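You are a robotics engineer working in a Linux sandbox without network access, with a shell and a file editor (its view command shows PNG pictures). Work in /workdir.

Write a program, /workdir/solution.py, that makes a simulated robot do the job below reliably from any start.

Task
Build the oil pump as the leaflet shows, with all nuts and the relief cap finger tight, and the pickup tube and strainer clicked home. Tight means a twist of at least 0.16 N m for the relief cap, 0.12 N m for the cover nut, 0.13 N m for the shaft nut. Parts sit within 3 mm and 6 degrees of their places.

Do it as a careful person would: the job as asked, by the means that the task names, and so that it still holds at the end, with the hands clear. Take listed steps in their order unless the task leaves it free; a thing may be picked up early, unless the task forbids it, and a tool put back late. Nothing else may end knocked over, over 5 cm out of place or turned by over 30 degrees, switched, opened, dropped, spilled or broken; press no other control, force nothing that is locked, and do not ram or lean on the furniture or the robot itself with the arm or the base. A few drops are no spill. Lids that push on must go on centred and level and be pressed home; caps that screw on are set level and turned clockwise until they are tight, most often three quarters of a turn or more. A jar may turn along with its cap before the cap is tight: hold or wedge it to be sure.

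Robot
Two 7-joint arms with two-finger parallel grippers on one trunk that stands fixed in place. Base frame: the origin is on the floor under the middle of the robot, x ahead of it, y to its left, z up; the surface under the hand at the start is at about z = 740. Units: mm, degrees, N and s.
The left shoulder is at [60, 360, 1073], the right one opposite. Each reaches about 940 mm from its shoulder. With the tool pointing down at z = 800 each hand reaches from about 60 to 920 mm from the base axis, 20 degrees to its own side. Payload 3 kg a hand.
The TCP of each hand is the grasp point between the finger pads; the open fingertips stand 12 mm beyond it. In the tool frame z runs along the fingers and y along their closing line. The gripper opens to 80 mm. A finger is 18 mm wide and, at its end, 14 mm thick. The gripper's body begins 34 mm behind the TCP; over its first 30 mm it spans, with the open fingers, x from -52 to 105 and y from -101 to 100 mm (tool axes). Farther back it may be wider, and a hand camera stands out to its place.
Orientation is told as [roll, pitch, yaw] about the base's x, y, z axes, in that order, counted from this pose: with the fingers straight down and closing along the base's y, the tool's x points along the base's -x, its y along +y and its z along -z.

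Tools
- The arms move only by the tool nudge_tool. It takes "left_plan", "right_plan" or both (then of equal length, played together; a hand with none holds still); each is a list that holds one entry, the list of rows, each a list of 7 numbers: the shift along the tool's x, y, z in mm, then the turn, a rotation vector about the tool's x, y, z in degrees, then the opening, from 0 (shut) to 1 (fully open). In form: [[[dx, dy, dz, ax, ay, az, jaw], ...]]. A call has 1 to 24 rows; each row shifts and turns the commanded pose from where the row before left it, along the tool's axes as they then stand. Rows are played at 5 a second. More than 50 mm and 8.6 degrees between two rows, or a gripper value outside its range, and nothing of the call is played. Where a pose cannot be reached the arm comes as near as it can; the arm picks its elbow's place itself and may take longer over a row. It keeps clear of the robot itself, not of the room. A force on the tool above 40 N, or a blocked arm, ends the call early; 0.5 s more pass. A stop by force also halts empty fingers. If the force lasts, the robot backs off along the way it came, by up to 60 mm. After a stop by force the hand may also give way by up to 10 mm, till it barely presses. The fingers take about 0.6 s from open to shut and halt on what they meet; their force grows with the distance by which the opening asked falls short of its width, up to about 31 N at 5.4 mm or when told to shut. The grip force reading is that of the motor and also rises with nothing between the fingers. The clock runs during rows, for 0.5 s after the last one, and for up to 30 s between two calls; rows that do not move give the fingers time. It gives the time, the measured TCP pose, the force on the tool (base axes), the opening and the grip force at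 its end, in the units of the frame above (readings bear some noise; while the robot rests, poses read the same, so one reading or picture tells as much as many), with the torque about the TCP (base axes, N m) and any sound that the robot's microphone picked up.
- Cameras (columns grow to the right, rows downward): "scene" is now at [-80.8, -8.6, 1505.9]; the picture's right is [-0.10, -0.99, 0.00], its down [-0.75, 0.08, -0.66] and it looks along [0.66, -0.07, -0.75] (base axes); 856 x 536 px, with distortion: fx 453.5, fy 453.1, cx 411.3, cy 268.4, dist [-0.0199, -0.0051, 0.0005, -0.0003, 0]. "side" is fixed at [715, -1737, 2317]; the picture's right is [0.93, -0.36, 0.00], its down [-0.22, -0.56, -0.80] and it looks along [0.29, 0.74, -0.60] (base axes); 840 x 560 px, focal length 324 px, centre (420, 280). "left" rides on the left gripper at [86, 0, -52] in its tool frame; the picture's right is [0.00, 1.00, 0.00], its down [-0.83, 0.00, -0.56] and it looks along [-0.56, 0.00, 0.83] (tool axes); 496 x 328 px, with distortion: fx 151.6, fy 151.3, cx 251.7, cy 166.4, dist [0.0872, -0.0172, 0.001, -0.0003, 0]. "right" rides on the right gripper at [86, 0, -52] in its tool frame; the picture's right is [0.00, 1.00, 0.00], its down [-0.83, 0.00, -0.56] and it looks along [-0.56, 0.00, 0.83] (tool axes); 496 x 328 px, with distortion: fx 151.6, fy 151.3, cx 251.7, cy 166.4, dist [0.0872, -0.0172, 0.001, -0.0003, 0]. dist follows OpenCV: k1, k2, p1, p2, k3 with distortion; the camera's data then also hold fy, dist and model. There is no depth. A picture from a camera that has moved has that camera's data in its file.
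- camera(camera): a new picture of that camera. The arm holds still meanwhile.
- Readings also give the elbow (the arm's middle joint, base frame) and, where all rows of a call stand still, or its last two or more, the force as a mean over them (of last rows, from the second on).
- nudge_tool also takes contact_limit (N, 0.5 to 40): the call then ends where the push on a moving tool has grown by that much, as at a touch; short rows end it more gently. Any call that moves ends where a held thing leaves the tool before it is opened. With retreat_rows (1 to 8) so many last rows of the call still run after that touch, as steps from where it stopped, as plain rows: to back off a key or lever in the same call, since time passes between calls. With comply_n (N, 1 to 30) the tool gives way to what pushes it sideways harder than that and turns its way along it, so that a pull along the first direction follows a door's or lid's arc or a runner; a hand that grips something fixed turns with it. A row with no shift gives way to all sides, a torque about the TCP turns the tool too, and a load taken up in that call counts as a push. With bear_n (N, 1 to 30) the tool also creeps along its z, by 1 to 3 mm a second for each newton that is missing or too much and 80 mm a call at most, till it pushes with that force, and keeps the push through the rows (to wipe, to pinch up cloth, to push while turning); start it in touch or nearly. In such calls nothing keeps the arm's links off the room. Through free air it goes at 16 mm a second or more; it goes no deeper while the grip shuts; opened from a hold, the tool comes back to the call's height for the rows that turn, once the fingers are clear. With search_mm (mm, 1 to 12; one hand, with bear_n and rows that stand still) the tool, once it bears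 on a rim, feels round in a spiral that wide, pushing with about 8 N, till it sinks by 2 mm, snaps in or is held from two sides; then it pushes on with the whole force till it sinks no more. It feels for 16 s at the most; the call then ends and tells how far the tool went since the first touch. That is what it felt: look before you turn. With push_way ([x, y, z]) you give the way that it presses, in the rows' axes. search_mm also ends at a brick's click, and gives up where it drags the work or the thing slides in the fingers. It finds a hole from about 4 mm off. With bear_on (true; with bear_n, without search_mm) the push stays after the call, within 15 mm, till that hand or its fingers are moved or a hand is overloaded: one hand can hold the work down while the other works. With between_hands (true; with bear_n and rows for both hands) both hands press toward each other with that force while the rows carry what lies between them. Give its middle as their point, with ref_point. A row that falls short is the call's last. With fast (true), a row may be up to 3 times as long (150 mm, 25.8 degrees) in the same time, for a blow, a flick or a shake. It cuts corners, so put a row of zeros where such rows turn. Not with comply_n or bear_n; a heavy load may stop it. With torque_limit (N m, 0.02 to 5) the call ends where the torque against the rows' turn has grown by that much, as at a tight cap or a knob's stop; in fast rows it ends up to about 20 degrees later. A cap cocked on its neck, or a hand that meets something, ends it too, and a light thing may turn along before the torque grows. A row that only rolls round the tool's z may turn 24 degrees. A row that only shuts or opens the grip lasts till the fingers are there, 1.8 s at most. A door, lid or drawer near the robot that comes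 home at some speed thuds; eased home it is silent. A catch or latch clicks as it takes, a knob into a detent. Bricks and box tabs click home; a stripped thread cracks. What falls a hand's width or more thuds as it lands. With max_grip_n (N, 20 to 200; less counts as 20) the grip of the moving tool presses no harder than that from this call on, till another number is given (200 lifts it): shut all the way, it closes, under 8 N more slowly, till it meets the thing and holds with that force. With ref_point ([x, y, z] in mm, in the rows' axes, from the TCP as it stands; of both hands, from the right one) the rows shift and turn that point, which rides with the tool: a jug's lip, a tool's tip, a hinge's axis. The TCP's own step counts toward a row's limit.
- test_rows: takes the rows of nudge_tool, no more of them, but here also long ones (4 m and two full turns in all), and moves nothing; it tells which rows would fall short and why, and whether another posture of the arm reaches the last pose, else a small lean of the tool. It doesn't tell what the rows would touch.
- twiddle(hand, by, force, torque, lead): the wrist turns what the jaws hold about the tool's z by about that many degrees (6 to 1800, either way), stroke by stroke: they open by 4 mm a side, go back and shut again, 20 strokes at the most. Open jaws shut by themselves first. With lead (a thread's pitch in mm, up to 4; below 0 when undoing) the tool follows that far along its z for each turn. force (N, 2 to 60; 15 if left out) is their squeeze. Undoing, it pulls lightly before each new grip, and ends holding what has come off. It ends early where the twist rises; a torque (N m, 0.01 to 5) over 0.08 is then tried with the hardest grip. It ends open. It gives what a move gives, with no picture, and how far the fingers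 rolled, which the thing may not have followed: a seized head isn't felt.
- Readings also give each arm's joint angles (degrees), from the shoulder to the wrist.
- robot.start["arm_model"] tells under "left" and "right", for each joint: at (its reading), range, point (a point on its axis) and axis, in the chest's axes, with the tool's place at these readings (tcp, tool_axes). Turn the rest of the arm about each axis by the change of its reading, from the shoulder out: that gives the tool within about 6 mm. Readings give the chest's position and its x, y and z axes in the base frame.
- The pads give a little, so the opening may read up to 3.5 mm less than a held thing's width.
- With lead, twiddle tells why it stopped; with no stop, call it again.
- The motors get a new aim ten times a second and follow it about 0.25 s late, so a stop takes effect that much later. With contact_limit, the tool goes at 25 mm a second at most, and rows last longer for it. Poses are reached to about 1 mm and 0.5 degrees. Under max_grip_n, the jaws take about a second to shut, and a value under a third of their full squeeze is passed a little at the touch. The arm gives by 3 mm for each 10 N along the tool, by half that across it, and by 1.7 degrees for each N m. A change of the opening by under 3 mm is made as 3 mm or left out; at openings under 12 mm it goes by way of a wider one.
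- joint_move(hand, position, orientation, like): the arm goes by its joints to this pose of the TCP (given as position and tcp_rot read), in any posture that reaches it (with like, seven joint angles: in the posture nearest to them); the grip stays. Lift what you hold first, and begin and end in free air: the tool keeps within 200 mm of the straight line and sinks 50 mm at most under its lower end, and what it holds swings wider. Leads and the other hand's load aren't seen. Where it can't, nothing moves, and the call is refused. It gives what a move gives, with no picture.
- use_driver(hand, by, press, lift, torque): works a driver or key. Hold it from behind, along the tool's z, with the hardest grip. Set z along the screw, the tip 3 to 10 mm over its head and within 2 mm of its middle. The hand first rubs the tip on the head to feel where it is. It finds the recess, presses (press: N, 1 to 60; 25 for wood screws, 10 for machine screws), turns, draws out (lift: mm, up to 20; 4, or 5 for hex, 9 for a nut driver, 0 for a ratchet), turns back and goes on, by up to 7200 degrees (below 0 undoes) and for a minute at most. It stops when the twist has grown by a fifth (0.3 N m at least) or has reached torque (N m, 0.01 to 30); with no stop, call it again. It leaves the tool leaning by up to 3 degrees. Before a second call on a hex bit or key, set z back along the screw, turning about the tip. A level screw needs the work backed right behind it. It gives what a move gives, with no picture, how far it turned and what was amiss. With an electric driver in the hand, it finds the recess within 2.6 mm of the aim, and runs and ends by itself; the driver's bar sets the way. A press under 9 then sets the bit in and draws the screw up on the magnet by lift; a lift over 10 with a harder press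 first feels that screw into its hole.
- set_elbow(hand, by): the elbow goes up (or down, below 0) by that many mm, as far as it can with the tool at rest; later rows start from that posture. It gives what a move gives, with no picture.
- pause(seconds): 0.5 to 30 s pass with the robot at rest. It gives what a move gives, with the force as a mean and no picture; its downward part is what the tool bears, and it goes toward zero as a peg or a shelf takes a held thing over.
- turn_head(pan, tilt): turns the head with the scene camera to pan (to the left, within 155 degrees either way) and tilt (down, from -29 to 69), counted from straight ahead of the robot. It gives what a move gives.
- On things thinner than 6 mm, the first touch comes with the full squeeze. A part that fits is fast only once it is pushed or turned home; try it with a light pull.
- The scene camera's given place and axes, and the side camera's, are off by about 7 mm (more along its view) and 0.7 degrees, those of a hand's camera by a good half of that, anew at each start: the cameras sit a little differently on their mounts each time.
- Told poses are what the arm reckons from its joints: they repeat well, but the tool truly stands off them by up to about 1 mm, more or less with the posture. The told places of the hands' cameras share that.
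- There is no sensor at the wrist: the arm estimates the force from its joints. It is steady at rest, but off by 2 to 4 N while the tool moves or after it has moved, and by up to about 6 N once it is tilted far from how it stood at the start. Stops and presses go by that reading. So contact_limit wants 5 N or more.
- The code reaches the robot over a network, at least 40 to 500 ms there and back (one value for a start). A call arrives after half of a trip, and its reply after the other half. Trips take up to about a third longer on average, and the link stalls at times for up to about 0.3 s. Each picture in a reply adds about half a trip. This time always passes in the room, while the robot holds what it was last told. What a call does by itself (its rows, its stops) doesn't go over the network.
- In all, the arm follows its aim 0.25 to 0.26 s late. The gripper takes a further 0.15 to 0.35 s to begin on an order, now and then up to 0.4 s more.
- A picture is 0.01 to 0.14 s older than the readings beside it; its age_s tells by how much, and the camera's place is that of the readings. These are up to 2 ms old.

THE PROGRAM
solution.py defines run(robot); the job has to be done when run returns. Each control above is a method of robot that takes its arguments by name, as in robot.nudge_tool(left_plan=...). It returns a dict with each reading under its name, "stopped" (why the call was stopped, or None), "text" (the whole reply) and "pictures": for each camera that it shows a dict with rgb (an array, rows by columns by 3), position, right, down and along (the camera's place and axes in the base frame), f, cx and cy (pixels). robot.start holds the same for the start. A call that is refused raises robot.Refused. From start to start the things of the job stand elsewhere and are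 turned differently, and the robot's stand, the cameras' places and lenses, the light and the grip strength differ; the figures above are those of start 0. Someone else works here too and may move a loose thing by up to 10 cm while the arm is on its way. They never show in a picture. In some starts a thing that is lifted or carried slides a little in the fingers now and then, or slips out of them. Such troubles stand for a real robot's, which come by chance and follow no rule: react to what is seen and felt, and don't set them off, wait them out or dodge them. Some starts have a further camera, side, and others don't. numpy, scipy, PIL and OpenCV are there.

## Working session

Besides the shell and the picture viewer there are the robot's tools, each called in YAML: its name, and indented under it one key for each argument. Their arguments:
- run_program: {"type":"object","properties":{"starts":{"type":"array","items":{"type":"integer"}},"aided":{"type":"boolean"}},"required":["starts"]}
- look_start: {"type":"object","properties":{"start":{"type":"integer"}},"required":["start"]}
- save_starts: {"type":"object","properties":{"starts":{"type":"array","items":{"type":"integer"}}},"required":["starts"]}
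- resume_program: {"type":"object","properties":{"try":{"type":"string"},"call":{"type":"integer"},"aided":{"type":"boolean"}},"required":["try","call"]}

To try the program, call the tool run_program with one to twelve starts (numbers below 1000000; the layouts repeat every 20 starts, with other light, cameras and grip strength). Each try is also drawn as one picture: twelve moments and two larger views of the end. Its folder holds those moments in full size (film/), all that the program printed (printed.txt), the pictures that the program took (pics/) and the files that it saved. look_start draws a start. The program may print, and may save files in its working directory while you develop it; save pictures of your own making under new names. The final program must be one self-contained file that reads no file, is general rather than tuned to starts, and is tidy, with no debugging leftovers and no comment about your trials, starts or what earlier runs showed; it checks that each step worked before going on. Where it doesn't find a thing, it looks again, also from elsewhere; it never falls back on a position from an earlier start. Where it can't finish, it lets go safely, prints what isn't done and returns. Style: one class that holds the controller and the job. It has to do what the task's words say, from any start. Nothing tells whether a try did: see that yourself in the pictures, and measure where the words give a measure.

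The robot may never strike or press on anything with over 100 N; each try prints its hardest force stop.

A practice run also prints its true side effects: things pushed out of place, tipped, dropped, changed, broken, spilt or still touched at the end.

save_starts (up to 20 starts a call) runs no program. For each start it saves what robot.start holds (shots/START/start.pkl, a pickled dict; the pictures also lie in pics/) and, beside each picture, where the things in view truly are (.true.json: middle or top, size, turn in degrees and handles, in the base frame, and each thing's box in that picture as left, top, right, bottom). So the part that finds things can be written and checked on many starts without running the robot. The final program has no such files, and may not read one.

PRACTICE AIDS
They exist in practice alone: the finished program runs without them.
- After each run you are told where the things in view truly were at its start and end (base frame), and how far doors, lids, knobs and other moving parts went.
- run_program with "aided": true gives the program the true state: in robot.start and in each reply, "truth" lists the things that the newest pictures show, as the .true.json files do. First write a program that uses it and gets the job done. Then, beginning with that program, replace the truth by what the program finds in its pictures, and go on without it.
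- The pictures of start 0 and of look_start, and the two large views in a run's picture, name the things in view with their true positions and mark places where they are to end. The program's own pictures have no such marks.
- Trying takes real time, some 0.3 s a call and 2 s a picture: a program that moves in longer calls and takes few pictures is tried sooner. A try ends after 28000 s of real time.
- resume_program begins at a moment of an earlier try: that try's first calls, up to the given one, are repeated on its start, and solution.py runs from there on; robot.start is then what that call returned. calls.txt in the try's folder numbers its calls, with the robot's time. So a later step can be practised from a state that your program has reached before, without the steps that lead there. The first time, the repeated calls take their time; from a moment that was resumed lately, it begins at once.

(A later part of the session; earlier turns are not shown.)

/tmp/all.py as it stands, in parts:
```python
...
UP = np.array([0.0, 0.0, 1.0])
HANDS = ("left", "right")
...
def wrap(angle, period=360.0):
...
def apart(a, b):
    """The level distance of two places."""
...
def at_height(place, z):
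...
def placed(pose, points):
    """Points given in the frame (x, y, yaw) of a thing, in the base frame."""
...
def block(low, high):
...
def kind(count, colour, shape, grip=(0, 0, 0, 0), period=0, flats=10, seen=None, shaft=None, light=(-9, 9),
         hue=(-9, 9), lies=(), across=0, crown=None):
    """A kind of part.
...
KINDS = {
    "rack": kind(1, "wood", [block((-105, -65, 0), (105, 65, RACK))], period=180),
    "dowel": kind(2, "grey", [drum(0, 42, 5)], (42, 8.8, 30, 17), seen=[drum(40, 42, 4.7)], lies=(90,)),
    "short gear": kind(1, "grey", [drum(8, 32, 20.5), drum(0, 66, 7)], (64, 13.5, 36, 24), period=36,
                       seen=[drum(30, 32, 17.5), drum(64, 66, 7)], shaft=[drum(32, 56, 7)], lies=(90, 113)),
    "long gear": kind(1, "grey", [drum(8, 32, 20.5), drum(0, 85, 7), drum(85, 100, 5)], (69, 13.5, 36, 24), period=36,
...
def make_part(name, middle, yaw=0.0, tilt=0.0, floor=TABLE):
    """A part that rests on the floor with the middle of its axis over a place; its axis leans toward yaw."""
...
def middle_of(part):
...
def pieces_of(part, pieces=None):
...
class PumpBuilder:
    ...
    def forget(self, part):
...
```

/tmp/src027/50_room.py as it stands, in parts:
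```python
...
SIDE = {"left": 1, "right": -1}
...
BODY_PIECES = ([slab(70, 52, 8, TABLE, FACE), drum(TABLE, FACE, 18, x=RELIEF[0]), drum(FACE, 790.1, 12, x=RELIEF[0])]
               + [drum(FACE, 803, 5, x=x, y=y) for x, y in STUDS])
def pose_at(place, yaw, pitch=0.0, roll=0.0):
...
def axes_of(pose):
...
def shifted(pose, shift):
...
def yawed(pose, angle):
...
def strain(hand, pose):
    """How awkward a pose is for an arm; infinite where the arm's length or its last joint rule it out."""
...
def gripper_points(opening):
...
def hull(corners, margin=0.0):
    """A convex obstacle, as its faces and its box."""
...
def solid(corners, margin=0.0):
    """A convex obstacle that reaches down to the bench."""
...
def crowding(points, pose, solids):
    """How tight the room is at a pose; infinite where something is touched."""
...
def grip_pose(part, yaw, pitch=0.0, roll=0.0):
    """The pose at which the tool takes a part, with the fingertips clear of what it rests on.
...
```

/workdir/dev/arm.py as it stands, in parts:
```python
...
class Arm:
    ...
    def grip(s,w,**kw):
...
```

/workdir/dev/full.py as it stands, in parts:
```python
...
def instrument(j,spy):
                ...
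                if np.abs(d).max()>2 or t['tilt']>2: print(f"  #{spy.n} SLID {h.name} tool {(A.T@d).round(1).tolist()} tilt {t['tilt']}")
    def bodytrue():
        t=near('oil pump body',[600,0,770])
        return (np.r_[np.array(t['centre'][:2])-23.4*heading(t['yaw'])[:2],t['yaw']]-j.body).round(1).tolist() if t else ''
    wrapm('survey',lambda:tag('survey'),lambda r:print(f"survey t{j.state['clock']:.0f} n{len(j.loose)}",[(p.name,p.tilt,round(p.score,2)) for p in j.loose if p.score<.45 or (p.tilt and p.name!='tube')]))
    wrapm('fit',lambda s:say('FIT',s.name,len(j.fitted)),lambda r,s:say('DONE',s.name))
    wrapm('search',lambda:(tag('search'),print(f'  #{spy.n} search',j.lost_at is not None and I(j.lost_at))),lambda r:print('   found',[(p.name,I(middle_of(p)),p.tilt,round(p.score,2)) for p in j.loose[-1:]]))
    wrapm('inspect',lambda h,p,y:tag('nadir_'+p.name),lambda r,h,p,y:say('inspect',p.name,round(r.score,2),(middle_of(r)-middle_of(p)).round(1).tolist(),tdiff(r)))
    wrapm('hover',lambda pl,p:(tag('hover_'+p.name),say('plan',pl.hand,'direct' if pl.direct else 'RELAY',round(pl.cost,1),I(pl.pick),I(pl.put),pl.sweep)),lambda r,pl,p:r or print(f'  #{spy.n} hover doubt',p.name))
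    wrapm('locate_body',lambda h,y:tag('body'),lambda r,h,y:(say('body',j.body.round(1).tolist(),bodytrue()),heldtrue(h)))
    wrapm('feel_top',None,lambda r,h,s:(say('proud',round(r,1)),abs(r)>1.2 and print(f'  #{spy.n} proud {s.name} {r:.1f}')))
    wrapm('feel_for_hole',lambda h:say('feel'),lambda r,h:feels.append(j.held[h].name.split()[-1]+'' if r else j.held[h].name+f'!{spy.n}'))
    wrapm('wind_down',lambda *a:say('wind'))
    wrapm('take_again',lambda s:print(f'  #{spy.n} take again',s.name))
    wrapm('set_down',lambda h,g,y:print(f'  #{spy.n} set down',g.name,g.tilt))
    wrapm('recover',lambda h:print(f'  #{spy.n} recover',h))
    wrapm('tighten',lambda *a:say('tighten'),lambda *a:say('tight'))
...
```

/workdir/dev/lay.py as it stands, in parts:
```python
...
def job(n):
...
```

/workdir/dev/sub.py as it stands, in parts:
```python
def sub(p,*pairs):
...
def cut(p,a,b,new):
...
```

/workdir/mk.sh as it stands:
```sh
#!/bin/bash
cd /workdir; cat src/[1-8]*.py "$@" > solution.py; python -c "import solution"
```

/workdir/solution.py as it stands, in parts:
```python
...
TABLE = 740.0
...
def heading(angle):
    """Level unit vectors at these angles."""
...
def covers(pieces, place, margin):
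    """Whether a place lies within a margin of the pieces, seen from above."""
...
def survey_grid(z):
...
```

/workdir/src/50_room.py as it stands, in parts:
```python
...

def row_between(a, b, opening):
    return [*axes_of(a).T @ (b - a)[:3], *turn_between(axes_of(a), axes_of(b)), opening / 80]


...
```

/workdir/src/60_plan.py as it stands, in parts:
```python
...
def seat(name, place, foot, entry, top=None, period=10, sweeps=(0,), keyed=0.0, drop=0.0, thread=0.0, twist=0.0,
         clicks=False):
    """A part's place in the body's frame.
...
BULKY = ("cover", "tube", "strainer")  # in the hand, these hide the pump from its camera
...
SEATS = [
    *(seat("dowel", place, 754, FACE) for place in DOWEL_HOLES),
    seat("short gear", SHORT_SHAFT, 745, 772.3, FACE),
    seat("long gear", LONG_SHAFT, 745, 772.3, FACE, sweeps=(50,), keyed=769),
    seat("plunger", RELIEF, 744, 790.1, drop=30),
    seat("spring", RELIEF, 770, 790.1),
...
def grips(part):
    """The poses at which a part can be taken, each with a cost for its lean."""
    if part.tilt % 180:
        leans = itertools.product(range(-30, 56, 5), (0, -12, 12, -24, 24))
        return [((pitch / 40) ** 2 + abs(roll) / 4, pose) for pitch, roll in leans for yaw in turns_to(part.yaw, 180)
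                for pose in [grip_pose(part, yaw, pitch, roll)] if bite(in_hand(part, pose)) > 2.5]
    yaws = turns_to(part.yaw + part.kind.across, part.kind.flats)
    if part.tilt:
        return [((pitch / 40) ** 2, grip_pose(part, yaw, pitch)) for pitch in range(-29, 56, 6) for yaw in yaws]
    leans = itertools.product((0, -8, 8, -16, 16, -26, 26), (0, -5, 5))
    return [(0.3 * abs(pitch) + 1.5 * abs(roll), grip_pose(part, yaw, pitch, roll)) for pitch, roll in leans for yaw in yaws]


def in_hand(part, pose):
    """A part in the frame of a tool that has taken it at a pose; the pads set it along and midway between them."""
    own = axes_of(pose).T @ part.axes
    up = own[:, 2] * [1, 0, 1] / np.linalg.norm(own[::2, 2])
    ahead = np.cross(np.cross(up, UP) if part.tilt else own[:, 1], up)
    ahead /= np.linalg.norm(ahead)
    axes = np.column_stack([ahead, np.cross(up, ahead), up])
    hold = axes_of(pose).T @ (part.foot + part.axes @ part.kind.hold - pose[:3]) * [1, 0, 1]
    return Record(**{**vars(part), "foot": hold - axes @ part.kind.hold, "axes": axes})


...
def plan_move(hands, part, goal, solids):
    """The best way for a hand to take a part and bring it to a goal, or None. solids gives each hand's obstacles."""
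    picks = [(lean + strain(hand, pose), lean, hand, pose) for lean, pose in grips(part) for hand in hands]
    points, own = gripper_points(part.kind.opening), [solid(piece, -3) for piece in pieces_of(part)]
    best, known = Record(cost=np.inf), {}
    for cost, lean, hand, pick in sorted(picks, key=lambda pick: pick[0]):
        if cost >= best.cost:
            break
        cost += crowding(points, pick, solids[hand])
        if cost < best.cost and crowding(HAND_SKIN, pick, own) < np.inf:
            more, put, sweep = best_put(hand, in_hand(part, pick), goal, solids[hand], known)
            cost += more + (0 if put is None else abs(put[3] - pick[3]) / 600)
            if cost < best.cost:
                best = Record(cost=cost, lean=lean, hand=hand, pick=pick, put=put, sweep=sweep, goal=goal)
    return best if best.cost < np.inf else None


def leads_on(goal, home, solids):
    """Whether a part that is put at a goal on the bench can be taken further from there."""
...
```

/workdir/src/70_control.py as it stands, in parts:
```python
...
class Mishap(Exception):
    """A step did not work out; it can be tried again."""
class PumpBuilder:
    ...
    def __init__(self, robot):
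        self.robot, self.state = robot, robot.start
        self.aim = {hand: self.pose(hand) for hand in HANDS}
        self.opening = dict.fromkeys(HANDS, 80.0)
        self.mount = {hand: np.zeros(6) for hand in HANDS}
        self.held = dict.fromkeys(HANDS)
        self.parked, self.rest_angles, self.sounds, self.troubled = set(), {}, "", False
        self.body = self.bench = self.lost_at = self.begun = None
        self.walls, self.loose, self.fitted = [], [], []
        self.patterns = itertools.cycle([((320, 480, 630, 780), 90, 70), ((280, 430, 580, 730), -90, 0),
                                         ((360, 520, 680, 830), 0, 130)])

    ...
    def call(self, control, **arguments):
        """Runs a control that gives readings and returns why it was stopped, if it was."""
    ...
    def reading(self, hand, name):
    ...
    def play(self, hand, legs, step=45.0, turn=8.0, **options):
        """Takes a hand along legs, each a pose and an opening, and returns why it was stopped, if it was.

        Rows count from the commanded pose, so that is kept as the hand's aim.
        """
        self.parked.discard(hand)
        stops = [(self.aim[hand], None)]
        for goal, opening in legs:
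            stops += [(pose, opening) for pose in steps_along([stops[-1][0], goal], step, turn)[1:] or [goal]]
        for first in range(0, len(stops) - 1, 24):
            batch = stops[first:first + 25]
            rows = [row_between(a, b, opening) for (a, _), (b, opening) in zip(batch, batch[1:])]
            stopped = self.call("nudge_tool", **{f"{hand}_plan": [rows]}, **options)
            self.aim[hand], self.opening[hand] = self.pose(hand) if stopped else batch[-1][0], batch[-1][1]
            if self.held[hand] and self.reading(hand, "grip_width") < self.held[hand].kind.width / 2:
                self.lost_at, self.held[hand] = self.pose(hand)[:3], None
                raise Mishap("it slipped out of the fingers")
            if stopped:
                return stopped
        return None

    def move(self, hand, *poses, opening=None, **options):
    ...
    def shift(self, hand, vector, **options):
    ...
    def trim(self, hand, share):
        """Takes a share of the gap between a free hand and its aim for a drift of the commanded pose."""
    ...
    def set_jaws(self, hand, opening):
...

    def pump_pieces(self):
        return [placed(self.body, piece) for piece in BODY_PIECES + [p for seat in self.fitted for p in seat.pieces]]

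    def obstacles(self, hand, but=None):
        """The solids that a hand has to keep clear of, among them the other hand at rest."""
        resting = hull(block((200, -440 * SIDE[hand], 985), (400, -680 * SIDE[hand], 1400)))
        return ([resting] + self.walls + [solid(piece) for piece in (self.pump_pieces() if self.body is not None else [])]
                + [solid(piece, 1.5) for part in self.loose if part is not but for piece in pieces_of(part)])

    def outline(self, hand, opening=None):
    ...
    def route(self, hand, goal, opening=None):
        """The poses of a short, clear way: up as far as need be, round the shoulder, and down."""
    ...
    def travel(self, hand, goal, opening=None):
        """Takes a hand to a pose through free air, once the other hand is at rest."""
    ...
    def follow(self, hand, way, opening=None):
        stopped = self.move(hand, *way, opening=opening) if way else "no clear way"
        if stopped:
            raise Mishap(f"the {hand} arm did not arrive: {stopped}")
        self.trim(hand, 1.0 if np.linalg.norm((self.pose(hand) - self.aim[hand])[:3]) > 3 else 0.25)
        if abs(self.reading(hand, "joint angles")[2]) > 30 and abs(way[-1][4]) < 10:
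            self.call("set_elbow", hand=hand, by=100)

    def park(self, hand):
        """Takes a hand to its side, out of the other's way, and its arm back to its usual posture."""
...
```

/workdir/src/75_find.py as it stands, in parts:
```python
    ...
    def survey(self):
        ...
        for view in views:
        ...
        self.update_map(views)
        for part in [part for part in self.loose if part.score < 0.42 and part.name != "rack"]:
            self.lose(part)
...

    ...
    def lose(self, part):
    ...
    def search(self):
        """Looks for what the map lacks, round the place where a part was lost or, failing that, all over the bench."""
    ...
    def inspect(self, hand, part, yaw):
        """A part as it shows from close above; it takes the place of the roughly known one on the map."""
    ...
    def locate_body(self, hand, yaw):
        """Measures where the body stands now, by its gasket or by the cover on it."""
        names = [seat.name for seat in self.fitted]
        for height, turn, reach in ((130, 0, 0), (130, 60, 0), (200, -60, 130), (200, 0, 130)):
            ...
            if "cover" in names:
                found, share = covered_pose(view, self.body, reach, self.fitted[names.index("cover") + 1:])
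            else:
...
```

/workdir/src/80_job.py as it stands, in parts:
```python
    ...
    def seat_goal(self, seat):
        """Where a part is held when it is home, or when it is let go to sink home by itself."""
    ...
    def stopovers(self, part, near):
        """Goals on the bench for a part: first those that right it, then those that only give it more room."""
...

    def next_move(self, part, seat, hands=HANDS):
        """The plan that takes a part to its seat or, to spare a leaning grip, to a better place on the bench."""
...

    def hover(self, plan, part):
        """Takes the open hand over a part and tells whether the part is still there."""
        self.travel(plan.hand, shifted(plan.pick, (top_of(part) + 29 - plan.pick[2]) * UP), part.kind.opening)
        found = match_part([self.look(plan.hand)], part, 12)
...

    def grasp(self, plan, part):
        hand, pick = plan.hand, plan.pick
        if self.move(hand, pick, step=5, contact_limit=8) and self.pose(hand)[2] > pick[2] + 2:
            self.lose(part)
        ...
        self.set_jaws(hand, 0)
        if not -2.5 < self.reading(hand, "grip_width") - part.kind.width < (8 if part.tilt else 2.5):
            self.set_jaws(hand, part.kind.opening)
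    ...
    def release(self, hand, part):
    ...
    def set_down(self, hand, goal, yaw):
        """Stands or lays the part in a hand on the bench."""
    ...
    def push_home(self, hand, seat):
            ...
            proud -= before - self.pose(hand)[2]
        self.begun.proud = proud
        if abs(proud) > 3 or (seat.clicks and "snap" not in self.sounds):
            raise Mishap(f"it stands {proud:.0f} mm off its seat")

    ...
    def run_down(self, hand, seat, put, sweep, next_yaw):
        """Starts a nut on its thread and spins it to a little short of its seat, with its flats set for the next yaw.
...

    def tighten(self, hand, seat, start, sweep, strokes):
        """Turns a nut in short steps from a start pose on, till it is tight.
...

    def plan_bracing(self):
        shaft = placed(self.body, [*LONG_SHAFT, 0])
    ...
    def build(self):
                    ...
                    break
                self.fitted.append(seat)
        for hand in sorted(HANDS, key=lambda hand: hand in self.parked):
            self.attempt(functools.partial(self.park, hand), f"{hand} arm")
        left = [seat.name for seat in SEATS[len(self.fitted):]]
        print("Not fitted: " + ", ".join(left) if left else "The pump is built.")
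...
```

```bash
cd /workdir; cp -r src /tmp/src028; cat > /tmp/e.py <<'E'
exec(open('/workdir/dev/sub.py').read())
sub('70_control.py',
'''            self.aim[hand], self.opening[hand] = self.pose(hand) if stopped else batch[-1][0], batch[-1][1]
''','''            self.aim[hand], self.opening[hand] = batch[-1]
            if "on the row's line" in self.state["text"]:
                self.aim[hand] = nearest_between(batch[0][0], batch[-1][0], self.pose(hand))
            elif stopped:
                self.aim[hand] = self.pose(hand)
''',
'''        self.trim(hand, 1.0 if np.linalg.norm((self.pose(hand) - self.aim[hand])[:3]) > 3 else 0.25)
''','''        gap = self.pose(hand) - self.aim[hand]
        gap[3:] = wrap(gap[3:]) * (np.abs(wrap(gap[3:])).max() > 0.8)
        if np.linalg.norm(gap[:3]) > 3 or gap[3:].any():
            self.aim[hand] = self.aim[hand] + gap
            self.move(hand, way[-1])
        self.trim(hand, 0.25)
''',
'''    def pump_pieces(self):
        return [placed(self.body, piece) for piece in BODY_PIECES + [p for seat in self.fitted for p in seat.pieces]]

    def obstacles(self, hand, but=None):
        """The solids that a hand has to keep clear of, among them the other hand at rest."""
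        resting = hull(block((200, -440 * SIDE[hand], 985), (400, -680 * SIDE[hand], 1400)))
        return ([resting] + self.walls + [solid(piece) for piece in (self.pump_pieces() if self.body is not None else [])]
                + [solid(piece, 1.5) for part in self.loose if part is not but for piece in pieces_of(part)])
''','''    def turn_of(self, part):
        """The number of the first empty seat that takes a part."""
        return next((n for n in range(self.fitted, len(SEATS)) if SEATS[n].name == part.name), len(SEATS))

    def pump_pieces(self, turn=None):
        """The pieces of the pump, as it is now or as it will be at a later seat's turn."""
        pieces = BODY_PIECES + [piece for seat in SEATS[:turn or self.fitted] for piece in seat.pieces]
        return [] if self.body is None else [placed(self.body, piece) for piece in pieces]

    def obstacles(self, hand, but=(), turn=0):
        """The solids that a hand has to keep clear of, now or at a later turn; among them is the other hand at rest."""
        resting = hull(block((200, -440 * SIDE[hand], 985), (400, -680 * SIDE[hand], 1400)))
        parts = [part for part in self.loose if self.turn_of(part) >= turn and all(part is not other for other in but)]
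        return ([resting] + self.walls + [solid(piece) for piece in self.pump_pieces(turn)]
                + [solid(piece, 1.5) for part in parts for piece in pieces_of(part)])
''',
'''self.walls, self.loose, self.fitted = [], [], []''','''self.walls, self.loose, self.fitted = [], [], 0''')
sub('50_room.py','''def row_between(a, b, opening):''','''def nearest_between(a, b, pose):
    """The pose on the line from a to b whose place is nearest to that of a third one."""
    way = (b - a)[:3]
    return a + (b - a) * ((pose - a)[:3] @ way) / (way @ way + 1e-9)


def row_between(a, b, opening):''')
sub('75_find.py',
'''if part.score < 0.42 and part.name != "rack"]''','''if part.score < (0.5 if part.tilt else 0.42) and part.name != "rack"]''',
'''SEATS[len(self.fitted):]]''','''SEATS[self.fitted:]]''',
'''names = [seat.name for seat in self.fitted]''','''names = [seat.name for seat in SEATS[:self.fitted]]''',
'''self.fitted[names.index("cover") + 1:])''','''SEATS[names.index("cover") + 1:self.fitted])''')
sub('60_plan.py',
'''    leans = itertools.product((0, -8, 8, -16, 16, -26, 26), (0, -5, 5))
    return [(0.3 * abs(pitch) + 1.5 * abs(roll), grip_pose(part, yaw, pitch, roll)) for pitch, roll in leans for yaw in yaws]
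''','''    leans = itertools.product((0, -8, 8, -16, 16, -26, 26), (0, -5, 5), (0, 15, 30, 45) if part.kind.flats == 60 else (0,))
    return [(0.3 * abs(pitch) + 1.5 * abs(roll) + 9 * (skew > 0), grip_pose(part, yaw + skew, pitch, roll))
            for pitch, roll, skew in leans for yaw in yaws]


def easy_to_take(part, solids):
    """Whether a hand has good room to take a part without leaning. solids gives each hand's obstacles."""
    points = gripper_points(part.kind.opening)
    return any(strain(hand, pose) < np.inf and crowding(points, pose, solids[hand]) < 1.5
               for lean, pose in grips(part) if lean <= 2 for hand in HANDS)
''',
'''"""The poses at which a part can be taken, each with a cost for its lean."""''','''"""The poses at which a part can be taken, each with a cost for its lean or for missing a nut's flats."""''')
cut('80_job.py','    def next_move(self','    def hover(self','''    def room(self, but, turn=0):
        return {hand: self.obstacles(hand, but, turn) for hand in HANDS}

    def next_move(self, part, hands=HANDS):
        """The plan that takes a part to its seat or to a better place on the bench.

        It goes to the bench if it is not its turn, or to spare a leaning grip.
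        """
        turn = self.turn_of(part)
        solids, later, home = self.room([part]), self.room([part], turn), self.seat_goal(SEATS[turn])
        plan = plan_move(hands, part, home, solids) if turn == self.fitted else None
        if plan is None or plan.lean > 2:
            for goal in self.stopovers(part, middle_of(part)):
                relay = plan_move(hands, part, goal, solids)
                if relay and (plan is None or relay.lean < plan.lean) and leads_on(goal, home, later):
                    return Record(**vars(relay), direct=False)
        return plan and Record(**vars(plan), direct=True)

    def best_move(self, parts):
        """The plan for the one of these parts that is easiest to move on, or None."""
        return min(filter(None, map(self.next_move, parts)), key=lambda plan: (not plan.direct, plan.cost), default=None)

    def choose(self, seat):
        """The next move on the way to filling a seat.

        Parts that the growing pump would hem in are moved aside first, and so are those that block the wanted one.
        """
        if self.lost_at is not None or not any(part.name == seat.name for part in self.loose):
            self.search()
        due = [part for part in self.loose if part.name == seat.name]
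        later = [part for part in self.loose if self.fitted < self.turn_of(part) < len(SEATS)]
        hemmed = (part for part in later if apart(middle_of(part), self.body) < 220
                  and not easy_to_take(part, self.room([part], self.turn_of(part)))
                  and easy_to_take(part, {hand: self.walls for hand in HANDS}))
        blocking = (other for other in later if any(apart(middle_of(part), middle_of(other)) < 160
                                                    and easy_to_take(part, self.room([part, other])) for part in due))
        plan = self.best_move(hemmed) or self.best_move(due) or self.best_move(blocking)
        if plan is None:
            for part in due:
                self.lose(part)
            raise Mishap("there is no way to take it" if due else "it was not found")
        return plan

    def fetch(self, seat):
        """Takes up the part for a seat, by way of the bench if need be, and returns the plan for putting it in."""
        for _ in range(7):
            plan = self.choose(seat)
            if plan.direct and seat.name in BULKY:
                self.locate_body(plan.hand, plan.put[3])
            for sure in (False, True):
                plan = self.next_move(self.inspect(plan.hand, plan.part, plan.pick[3]), [plan.hand])
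                if plan is None or self.hover(plan) or sure:
                    break
            if plan:
                self.grasp(plan)
                if plan.direct:
                    return plan
                self.set_down(plan.hand, plan.goal, plan.put[3])
        raise Mishap("there is no way to take it")

''')
sub('60_plan.py','best = Record(cost=cost, lean=lean, hand=hand,','best = Record(cost=cost, lean=lean, part=part, hand=hand,')
sub('80_job.py',
'''    def hover(self, plan, part):
        """Takes the open hand over a part and tells whether the part is still there."""
''','''    def hover(self, plan):
        """Takes the open hand over a part and tells whether the part is still there."""
        part = plan.part
''',
'''    def grasp(self, plan, part):
        hand, pick = plan.hand, plan.pick
''','''    def grasp(self, plan):
        hand, part, pick = plan.hand, plan.part, plan.pick
''',
'''(8 if part.tilt else 2.5)''','''(8 if part.tilt or plan.lean > 2 else 2.5)''',
'''        self.begun.proud = proud
''','''        self.begun.proud = proud
        self.shift(hand, 15 * UP, step=8)
''',
'''                self.fitted.append(seat)
''','''                self.fitted += 1
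''',
'''SEATS[len(self.fitted):]]''','''SEATS[self.fitted:]]''')
cut('80_job.py','    def tighten(self','    def plan_bracing(self','''    def tighten(self, hand, seat, start, sweep, strokes, bracing=None):
        """Turns a nut in short steps from a start pose on, till it is tight.

        It is tight once it has thrice held its twist with some to spare, or its corners force the fingers apart.
        The twist is the fall of the wrist's moment as the fingers open.
        """
        sort, narrowest, firm = KINDS[seat.name], np.inf, 0
        for _ in range(strokes):
            self.move(hand, start, opening=sort.release, **({} if start[4] else {"step": 1, "turn": 24}))
            self.trim(hand, 0.7 * UP)
            slack = self.reading(hand, "moment")[2]
            for turn in range(12, sweep + 1, 12):
                if bracing:
                    self.brace(bracing)
                shut = [(yawed(start, 12 - turn), 0)] * (self.opening[hand] > 0)
                self.play(hand, shut + [(yawed(start, -turn), 0)])
                wider = self.reading(hand, "grip_width") - sort.width
                if wider < -3:
                    raise Mishap("it has come off its thread")
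                narrowest = min(narrowest, wider)
                forced = narrowest < 0.8 and narrowest + 0.45 < wider < sort.width / 6
                if firm or forced or self.reading(hand, "moment")[2] - slack > seat.twist:
                    self.call("pause", seconds=0.5)
                    loaded = self.reading(hand, "moment")[2]
                    self.set_jaws(hand, sort.release)
                    slack = self.reading(hand, "moment")[2]
                    firm = firm + 1 if loaded - slack > 1.4 * seat.twist else 0
                    if firm == 3 or (forced and loaded - slack > 0.7 * seat.twist):
                        return
            if self.opening[hand] == 0:
                self.set_jaws(hand, sort.release)
        raise Mishap("it did not get tight")

    def brace(self, way):
        """Presses the holder's fingertips against the drive gear, unless they still press on it."""
        holder, inward = way.holder, axes_of(way.brace)[:, 2]
        if self.reading(holder, "contact_force") @ inward > -12:
            self.move(holder, shifted(way.brace, -10 * inward), step=5, contact_limit=10)
            self.trim(holder, 0.7)
            self.move(holder, shifted(way.brace, -8 * inward), shifted(way.brace, 6 * inward), step=2, contact_limit=6)
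            self.play(holder, [(self.aim[holder], 0)] * 3, bear_n=20, bear_on=True)

    def screw(self, hand, seat, put, sweep, fresh):
        """Screws a nut tight; a fresh one is still at the top of its thread."""
        way = self.plan_bracing() if seat.name == "shaft nut" else None
        axis = self.run_down(hand, seat, put, sweep, way.start[3] if way else put[3]) if fresh else put[:3]
        self.release(hand, seat)
        if way is None:
            self.tighten(hand, seat, pose_at(at_height(axis, put[2] + 0.3), put[3]), sweep, 3 * 360 // sweep)
            return
        back = shifted(way.brace, -40 * axes_of(way.brace)[:, 2])
        self.travel(way.holder, back, 0)
        try:
            self.brace(way)
            self.follow(way.turner, self.route(way.turner, shifted(way.start, 25 * UP), 33), 33)
            self.tighten(way.turner, seat, way.start, 60, 18, way)
        finally:
            self.set_jaws(way.turner, 33)
            self.park(way.turner)
            self.follow(way.holder, [back])

''')
E
python /tmp/e.py; grep -n "fitted" src/*.py | cut -c1-170; grep -n "fitted" dev/hook.py dev/full.py dev/r3.py dev/z3.py dev/z6.py dev/y4.py | cut -c1-120
```

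```text
src/60_plan.py:103:    """The tilt at which a fallen part is let go, so that it settles one stage nearer to how it is fitted from."""
src/70_control.py:19:        self.walls, self.loose, self.fitted = [], [], 0
src/70_control.py:85:        return next((n for n in range(self.fitted, len(SEATS)) if SEATS[n].name == part.name), len(SEATS))
src/70_control.py:89:        pieces = BODY_PIECES + [piece for seat in SEATS[:turn or self.fitted] for piece in seat.pieces]
src/75_find.py:62:        wanted = ["rack"] + [seat.name for seat in SEATS[self.fitted:]]
src/75_find.py:98:        names = [seat.name for seat in SEATS[:self.fitted]]
src/75_find.py:104:                found, share = covered_pose(view, self.body, reach, SEATS[names.index("cover") + 1:self.fitted])
src/80_job.py:37:        plan = plan_move(hands, part, home, solids) if turn == self.fitted else None
src/80_job.py:57:        later = [part for part in self.loose if self.fitted < self.turn_of(part) < len(SEATS)]
src/80_job.py:368:                self.fitted += 1
src/80_job.py:371:        left = [seat.name for seat in SEATS[self.fitted:]]
src/80_job.py:372:        print("Not fitted: " + ", ".join(left) if left else "The pump is built.")
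dev/hook.py:19:                j=s.job; d['mount']=j.mount.get(h); d['body']=j.body; d['held']=slim(j.held.get(h)); d['l
dev/full.py:33:    wrapm('fit',lambda s:say('FIT',s.name,len(j.fitted)),lambda r,s:say('DONE',s.name))
dev/r3.py:15:        j.fitted.append(s)
dev/z6.py:8:        j.forget([p for p in j.loose if p.name==q.name][0]); j.fitted.append(q)
```

```bash
cd /workdir; cat > /tmp/e.py <<'E'
exec(open('/workdir/dev/sub.py').read())
sub('80_job.py','''                  and not easy_to_take(part, self.room([part], self.turn_of(part)))
                  and easy_to_take(part, {hand: self.walls for hand in HANDS}))
''','''                  and not easy_to_take(part, self.room([part], self.turn_of(part))))
''')
E
python /tmp/e.py
sed -i "s/len(j.fitted)/j.fitted/g" dev/hook.py dev/full.py
sed -i "s/wrapm('hover',lambda pl,p:(tag('hover_'+p.name)/wrapm('hover',lambda pl:(tag('hover_'+pl.part.name)/; s/lambda r,pl,p:r or print(f'  #{spy.n} hover doubt',p.name))/lambda r,pl:r or print(f'  #{spy.n} hover doubt',pl.part.name))/" dev/full.py
cat > dev/r3.py <<'E'
exec(open('/workdir/dev/lay.py').read())
I=lambda a:np.rint(a).astype(int).tolist()
def play(j):
    o=[]; j.search=lambda:None
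    for s in SEATS[j.fitted:]:
        try:
          for k in range(7):
            pl=j.choose(s); part=pl.part; j.forget(part)
            if not pl.direct or pl.cost>9 or np.abs(pl.pick[4:]).max()>0 and s.name!='tube': o.append(f'{"" if pl.direct else "RELAY@%d "%j.fitted}{part.name} {pl.hand[0]} c{pl.cost:.1f} {I(pl.pick)}->{I(pl.put[3:] if pl.direct else pl.put)}')
            if pl.direct: break
            j.loose.append(make_part(part.name,middle_of(pl.goal),pl.goal.yaw if pl.goal.period==360 else part.yaw+pl.put[3]-pl.pick[3],pl.goal.tilt))
          if s.name=='shaft nut': w=j.plan_bracing()
        except Mishap as m:
            o.append(f'{s.name.upper()} {m}'); j.loose=[p for p in j.loose if p.name!=s.name or s.name in('cover nut','bush','dowel')]
        j.fitted+=1
    return o
if __name__=='__main__':
  for n in range(int(sys.argv[1]),20,2):
    j=job(n); t0=time.time()
    if n==19: j.loose.append(make_part('cover nut',(820.5,-144.5),101))
    o=play(j); print(n,round(time.time()-t0),' | '.join(o),flush=True)
E
(python dev/r3.py 0 > /tmp/r0.txt 2>&1 & python dev/r3.py 1 > /tmp/r1.txt 2>&1; wait); cat /tmp/r0.txt /tmp/r1.txt | cut -c1-420
```

```text
0 26 
2 23 RELAY@0 cover nut l c2.5 [434, -44, 756, -180, 0, 0]->[420, -170, 756, -110, 0, 0]
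4 26 
6 37 RELAY@0 tube r c6.0 [770, 10, 771, 69, 5, -12]->[445, -290, 771, 0, 5, 0] | RELAY@0 shaft nut r c10.3 [521, -75, 756, 15, 0, 0]->[570, -200, 756, 95, 0, 0] | RELAY@6 relief cap l c3.4 [856, 295, 764, -74, -8, 0]->[480, 161, 764, -70, -8, 0]
8 33 RELAY@0 cover nut l c1.5 [306, -104, 756, 0, 0, 0]->[600, 10, 756, -90, 0, 0] | RELAY@16 tube r c0.4 [659, -121, 771, -18, 0, 0]->[575, 35, 771, 135, 0, 0]
10 24 RELAY@16 tube l c8.0 [914, 178, 775, -154, 19, 25]->[476, -50, 775, 0, 20, 0]
12 23 
14 26 RELAY@0 shaft nut r c0.8 [525, -188, 756, 120, 0, 0]->[450, 100, 756, 150, 0, 0] | RELAY@16 tube l c2.1 [767, 83, 771, -155, 20, 0]->[656, -20, 771, 0, 20, 0]
16 32 RELAY@0 dowel l c0.0 [642, 284, 786, -90, 0, 0]->[570, 40, 782, -90, 0, 0]
18 33 RELAY@0 tube r c3.1 [653, -57, 771, -12, 0, 0]->[445, 70, 771, 0, 0, 0] | RELAY@3 long gear l c0.7 [784, 100, 809, -20, 0, 0]->[480, 220, 809, -60, 0, 0] | RELAY@7 cover r c0.7 [725, -424, 765, 20, 0, 0]->[810, -410, 765, 90, 0, 0] | bush l c7.7 [850, 214, 771, -40, -8, 0]->[-9, -8, 0] | RELAY@9 bush l c3.5 [795, 26, 771, 0, -8, 0]->[510, -49, 771, -90, -8, 0]
1 34 RELAY@0 short gear l c4.3 [696, 60, 755, -188, 15, 0]->[427, 310, 766, 0, 38, 0] | RELAY@2 short gear r c3.1 [420, 310, 763, 180, 45, 0]->[448, 308, 803, 40, -45, 0]
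3 22 
5 25 
7 26 
9 29 plunger l c7.7 [854, 304, 773, -50, -16, 0]->[-114, -16, 0]
11 35 RELAY@0 cover nut r c4.0 [643, -245, 758, 120, -8, 0]->[450, -260, 758, 60, -8, 0] | RELAY@5 spring l c1.4 [768, 151, 778, -50, 0, 0]->[450, 220, 778, -60, 0, 0] | RELAY@16 tube l c1.1 [732, 67, 771, 8, 5, 0]->[475, -80, 771, -180, 5, 0]
13 25 RELAY@0 cover nut r c2.2 [708, -38, 756, 180, 0, 0]->[480, 190, 756, 100, 0, 0]
15 27 
17 30 short gear l c3.4 [855, 188, 805, -33, -8, 0]->[-109, -8, 0] | spring r c3.9 [801, -42, 779, 40, -8, 0]->[111, -8, 0]
19 62 RELAY@0 cover nut r c1.8 [820, -144, 756, -19, 0, 0]->[540, 160, 756, 90, 0, 0] | RELAY@0 cover nut l c4.6 [560, -90, 756, 60, 0, 0]->[540, 250, 756, -60, 0, 0] | RELAY@0 dowel l c0.1 [681, 192, 786, -130, 0, 0]->[540, -80, 782, -140, 0, 0] | short gear l c3.8 [821, 88, 805, -34, -8, 0]->[-62, -8, 0] | RELAY@16 tube r c0.5 [597, -155, 771, -8, -5, 0]->[505, -110, 771, 180, -5, 0]
```

```bash
cd /workdir; cat > /tmp/e.py <<'E'
exec(open('/workdir/dev/sub.py').read())
cut('60_plan.py','def easy_to_take(','def in_hand(','''def awkwardness(part, solids):
    """How hard it is for either hand to take a part; infinite where neither can. solids gives each hand's obstacles."""
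    points, least = gripper_points(part.kind.opening), np.inf
    for (lean, pose), hand in itertools.product(sorted(grips(part), key=lambda grip: grip[0]), HANDS):
        if lean + 0.5 < least and strain(hand, pose) < np.inf:
            least = min(least, lean + crowding(points, pose, solids[hand]))
    return least


''')
cut('80_job.py','        hemmed = (','        plan = self.best_move(hemmed)','''        hemmed = (part for part in later if apart(middle_of(part), self.body) < 220
                  and awkwardness(part, self.room([part], self.turn_of(part))) > awkwardness(part, self.room([part])) + 2)
        blocking = (other for other in later if any(apart(middle_of(part), middle_of(other)) < 160
                                                    and awkwardness(part, self.room([part, other])) < np.inf for part in due))
''')
E
python /tmp/e.py; (python dev/r3.py 0 > /tmp/r0.txt 2>&1 & python dev/r3.py 1 > /tmp/r1.txt 2>&1; wait); cat /tmp/r0.txt /tmp/r1.txt | cut -c1-420
```

```text
0 34 
2 25 
4 33 
6 57 RELAY@3 tube l c8.7 [770, 10, 771, 70, 0, -12]->[750, 45, 771, -90, 0, 0] | RELAY@6 relief cap l c3.4 [856, 295, 764, -74, -8, 0]->[480, 161, 764, -70, -8, 0] | RELAY@15 shaft nut l c3.7 [520, -75, 758, 0, -8, 0]->[479, -140, 758, -20, -8, 0]
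8 40 RELAY@13 cover nut l c3.3 [306, -104, 758, 0, -8, 0]->[360, 71, 758, -90, -8, 0] | RELAY@16 tube r c0.4 [659, -121, 771, -18, 0, 0]->[575, 35, 771, 135, 0, 0]
10 24 RELAY@16 tube l c8.0 [914, 178, 775, -154, 19, 25]->[476, -50, 775, 0, 20, 0]
12 27 
14 33 RELAY@0 shaft nut r c0.8 [525, -188, 756, 120, 0, 0]->[450, 100, 756, 150, 0, 0] | RELAY@16 tube l c2.1 [767, 83, 771, -155, 20, 0]->[656, -20, 771, 0, 20, 0]
16 39 RELAY@0 dowel l c0.0 [642, 284, 786, -90, 0, 0]->[570, 40, 782, -90, 0, 0]
18 37 RELAY@0 tube r c3.1 [653, -57, 771, -12, 0, 0]->[445, 70, 771, 0, 0, 0] | RELAY@3 long gear l c0.7 [784, 100, 809, -20, 0, 0]->[480, 220, 809, -60, 0, 0] | RELAY@7 cover r c0.7 [725, -424, 765, 20, 0, 0]->[810, -410, 765, 90, 0, 0] | bush l c7.7 [850, 214, 771, -40, -8, 0]->[-9, -8, 0] | RELAY@9 bush l c3.5 [795, 26, 771, 0, -8, 0]->[510, -49, 771, -90, -8, 0]
1 46 RELAY@2 short gear l c4.3 [696, 60, 755, -188, 15, 0]->[427, 310, 766, 0, 38, 0] | RELAY@2 short gear r c3.1 [420, 310, 763, 180, 45, 0]->[448, 308, 803, 40, -45, 0]
3 26 
5 30 
7 31 
9 37 plunger l c7.7 [854, 304, 773, -50, -16, 0]->[-114, -16, 0]
11 48 RELAY@5 spring l c1.4 [768, 151, 778, -50, 0, 0]->[450, 220, 778, -60, 0, 0] | RELAY@16 tube l c1.1 [732, 67, 771, 8, 5, 0]->[475, -80, 771, -180, 5, 0]
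13 35 RELAY@13 cover nut r c3.8 [709, -38, 758, 180, -8, 0]->[480, 159, 758, 100, -8, 0]
15 39 
17 33 short gear l c3.4 [855, 188, 805, -33, -8, 0]->[-109, -8, 0] | spring r c3.9 [801, -42, 779, 40, -8, 0]->[111, -8, 0]
19 70 RELAY@0 cover nut r c1.8 [820, -144, 756, -19, 0, 0]->[540, 160, 756, 90, 0, 0] | RELAY@0 dowel l c0.0 [680, 242, 786, -60, 0, 0]->[540, 250, 782, -60, 0, 0] | short gear l c3.8 [821, 88, 805, -34, -8, 0]->[-62, -8, 0] | RELAY@16 tube r c0.5 [597, -155, 771, -8, -5, 0]->[505, -110, 771, 180, -5, 0]
```

```bash
cd /workdir; cat > dev/a2.py <<'E'
__name__='x'
exec(open('/workdir/dev/r3.py').read())
rng=np.random.default_rng(int(sys.argv[1])); bad=0
for it in range(150):
    n=int(rng.integers(20)); k=int(rng.integers(2,18)); j=job(n); j.search=lambda:None
    for s in SEATS[:k]:
        ps=[p for p in j.loose if p.name==s.name]
        if ps: j.forget(ps[int(rng.integers(len(ps)))])
    j.fitted=k; ps=[p for p in j.loose if p.name==SEATS[k].name]
    if not ps: continue
    p=ps[0]; j.loose=[q for q in j.loose if q.name!=p.name]
    for t in range(100):
        m=middle_of(p)+rng.uniform(50,100)*heading(rng.uniform(0,360))
        g=survey_grid(TABLE); d=np.linalg.norm(g[...,:2]-m[:2],axis=-1)<p.kind.radius+10
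        if j.bench[d].all() and not any(covers(t,m,p.kind.radius+12+25*(p.tilt>0)) for t in [j.pump_pieces()]+[pieces_of(q) for q in j.loose]): break
    else: continue
    q=make_part(p.name,m,rng.uniform(0,360),p.tilt); j.loose.append(q); o=[]; t0=time.time()
    try:
        for r in range(7):
            pl=j.choose(SEATS[k]); part=pl.part; j.forget(part)
            if not pl.direct or pl.lean>2: o.append(f'{"" if pl.direct else "RELAY "}{part.name} l{pl.lean:.0f}')
            if pl.direct: break
            j.loose.append(make_part(part.name,middle_of(pl.goal),pl.goal.yaw if pl.goal.period==360 else part.yaw+pl.put[3]-pl.pick[3],pl.goal.tilt))
        else: o.append('FAIL loop')
    except Mishap as e: o.append(f'FAIL {e}')
    print(n,k,p.name,I(m[:2]),round(q.yaw),'body',I(j.body),round(time.time()-t0),o,flush=True)
E
nohup python dev/a2.py 1 > /tmp/mc1.txt 2>&1 &
nohup python dev/a2.py 2 > /tmp/mc2.txt 2>&1 &
sleep 1; ./mk.sh dev/hook.py dev/full.py; python -c "import ast;ast.parse(open('/workdir/solution.py').read())"
```

```text
(no output)
```

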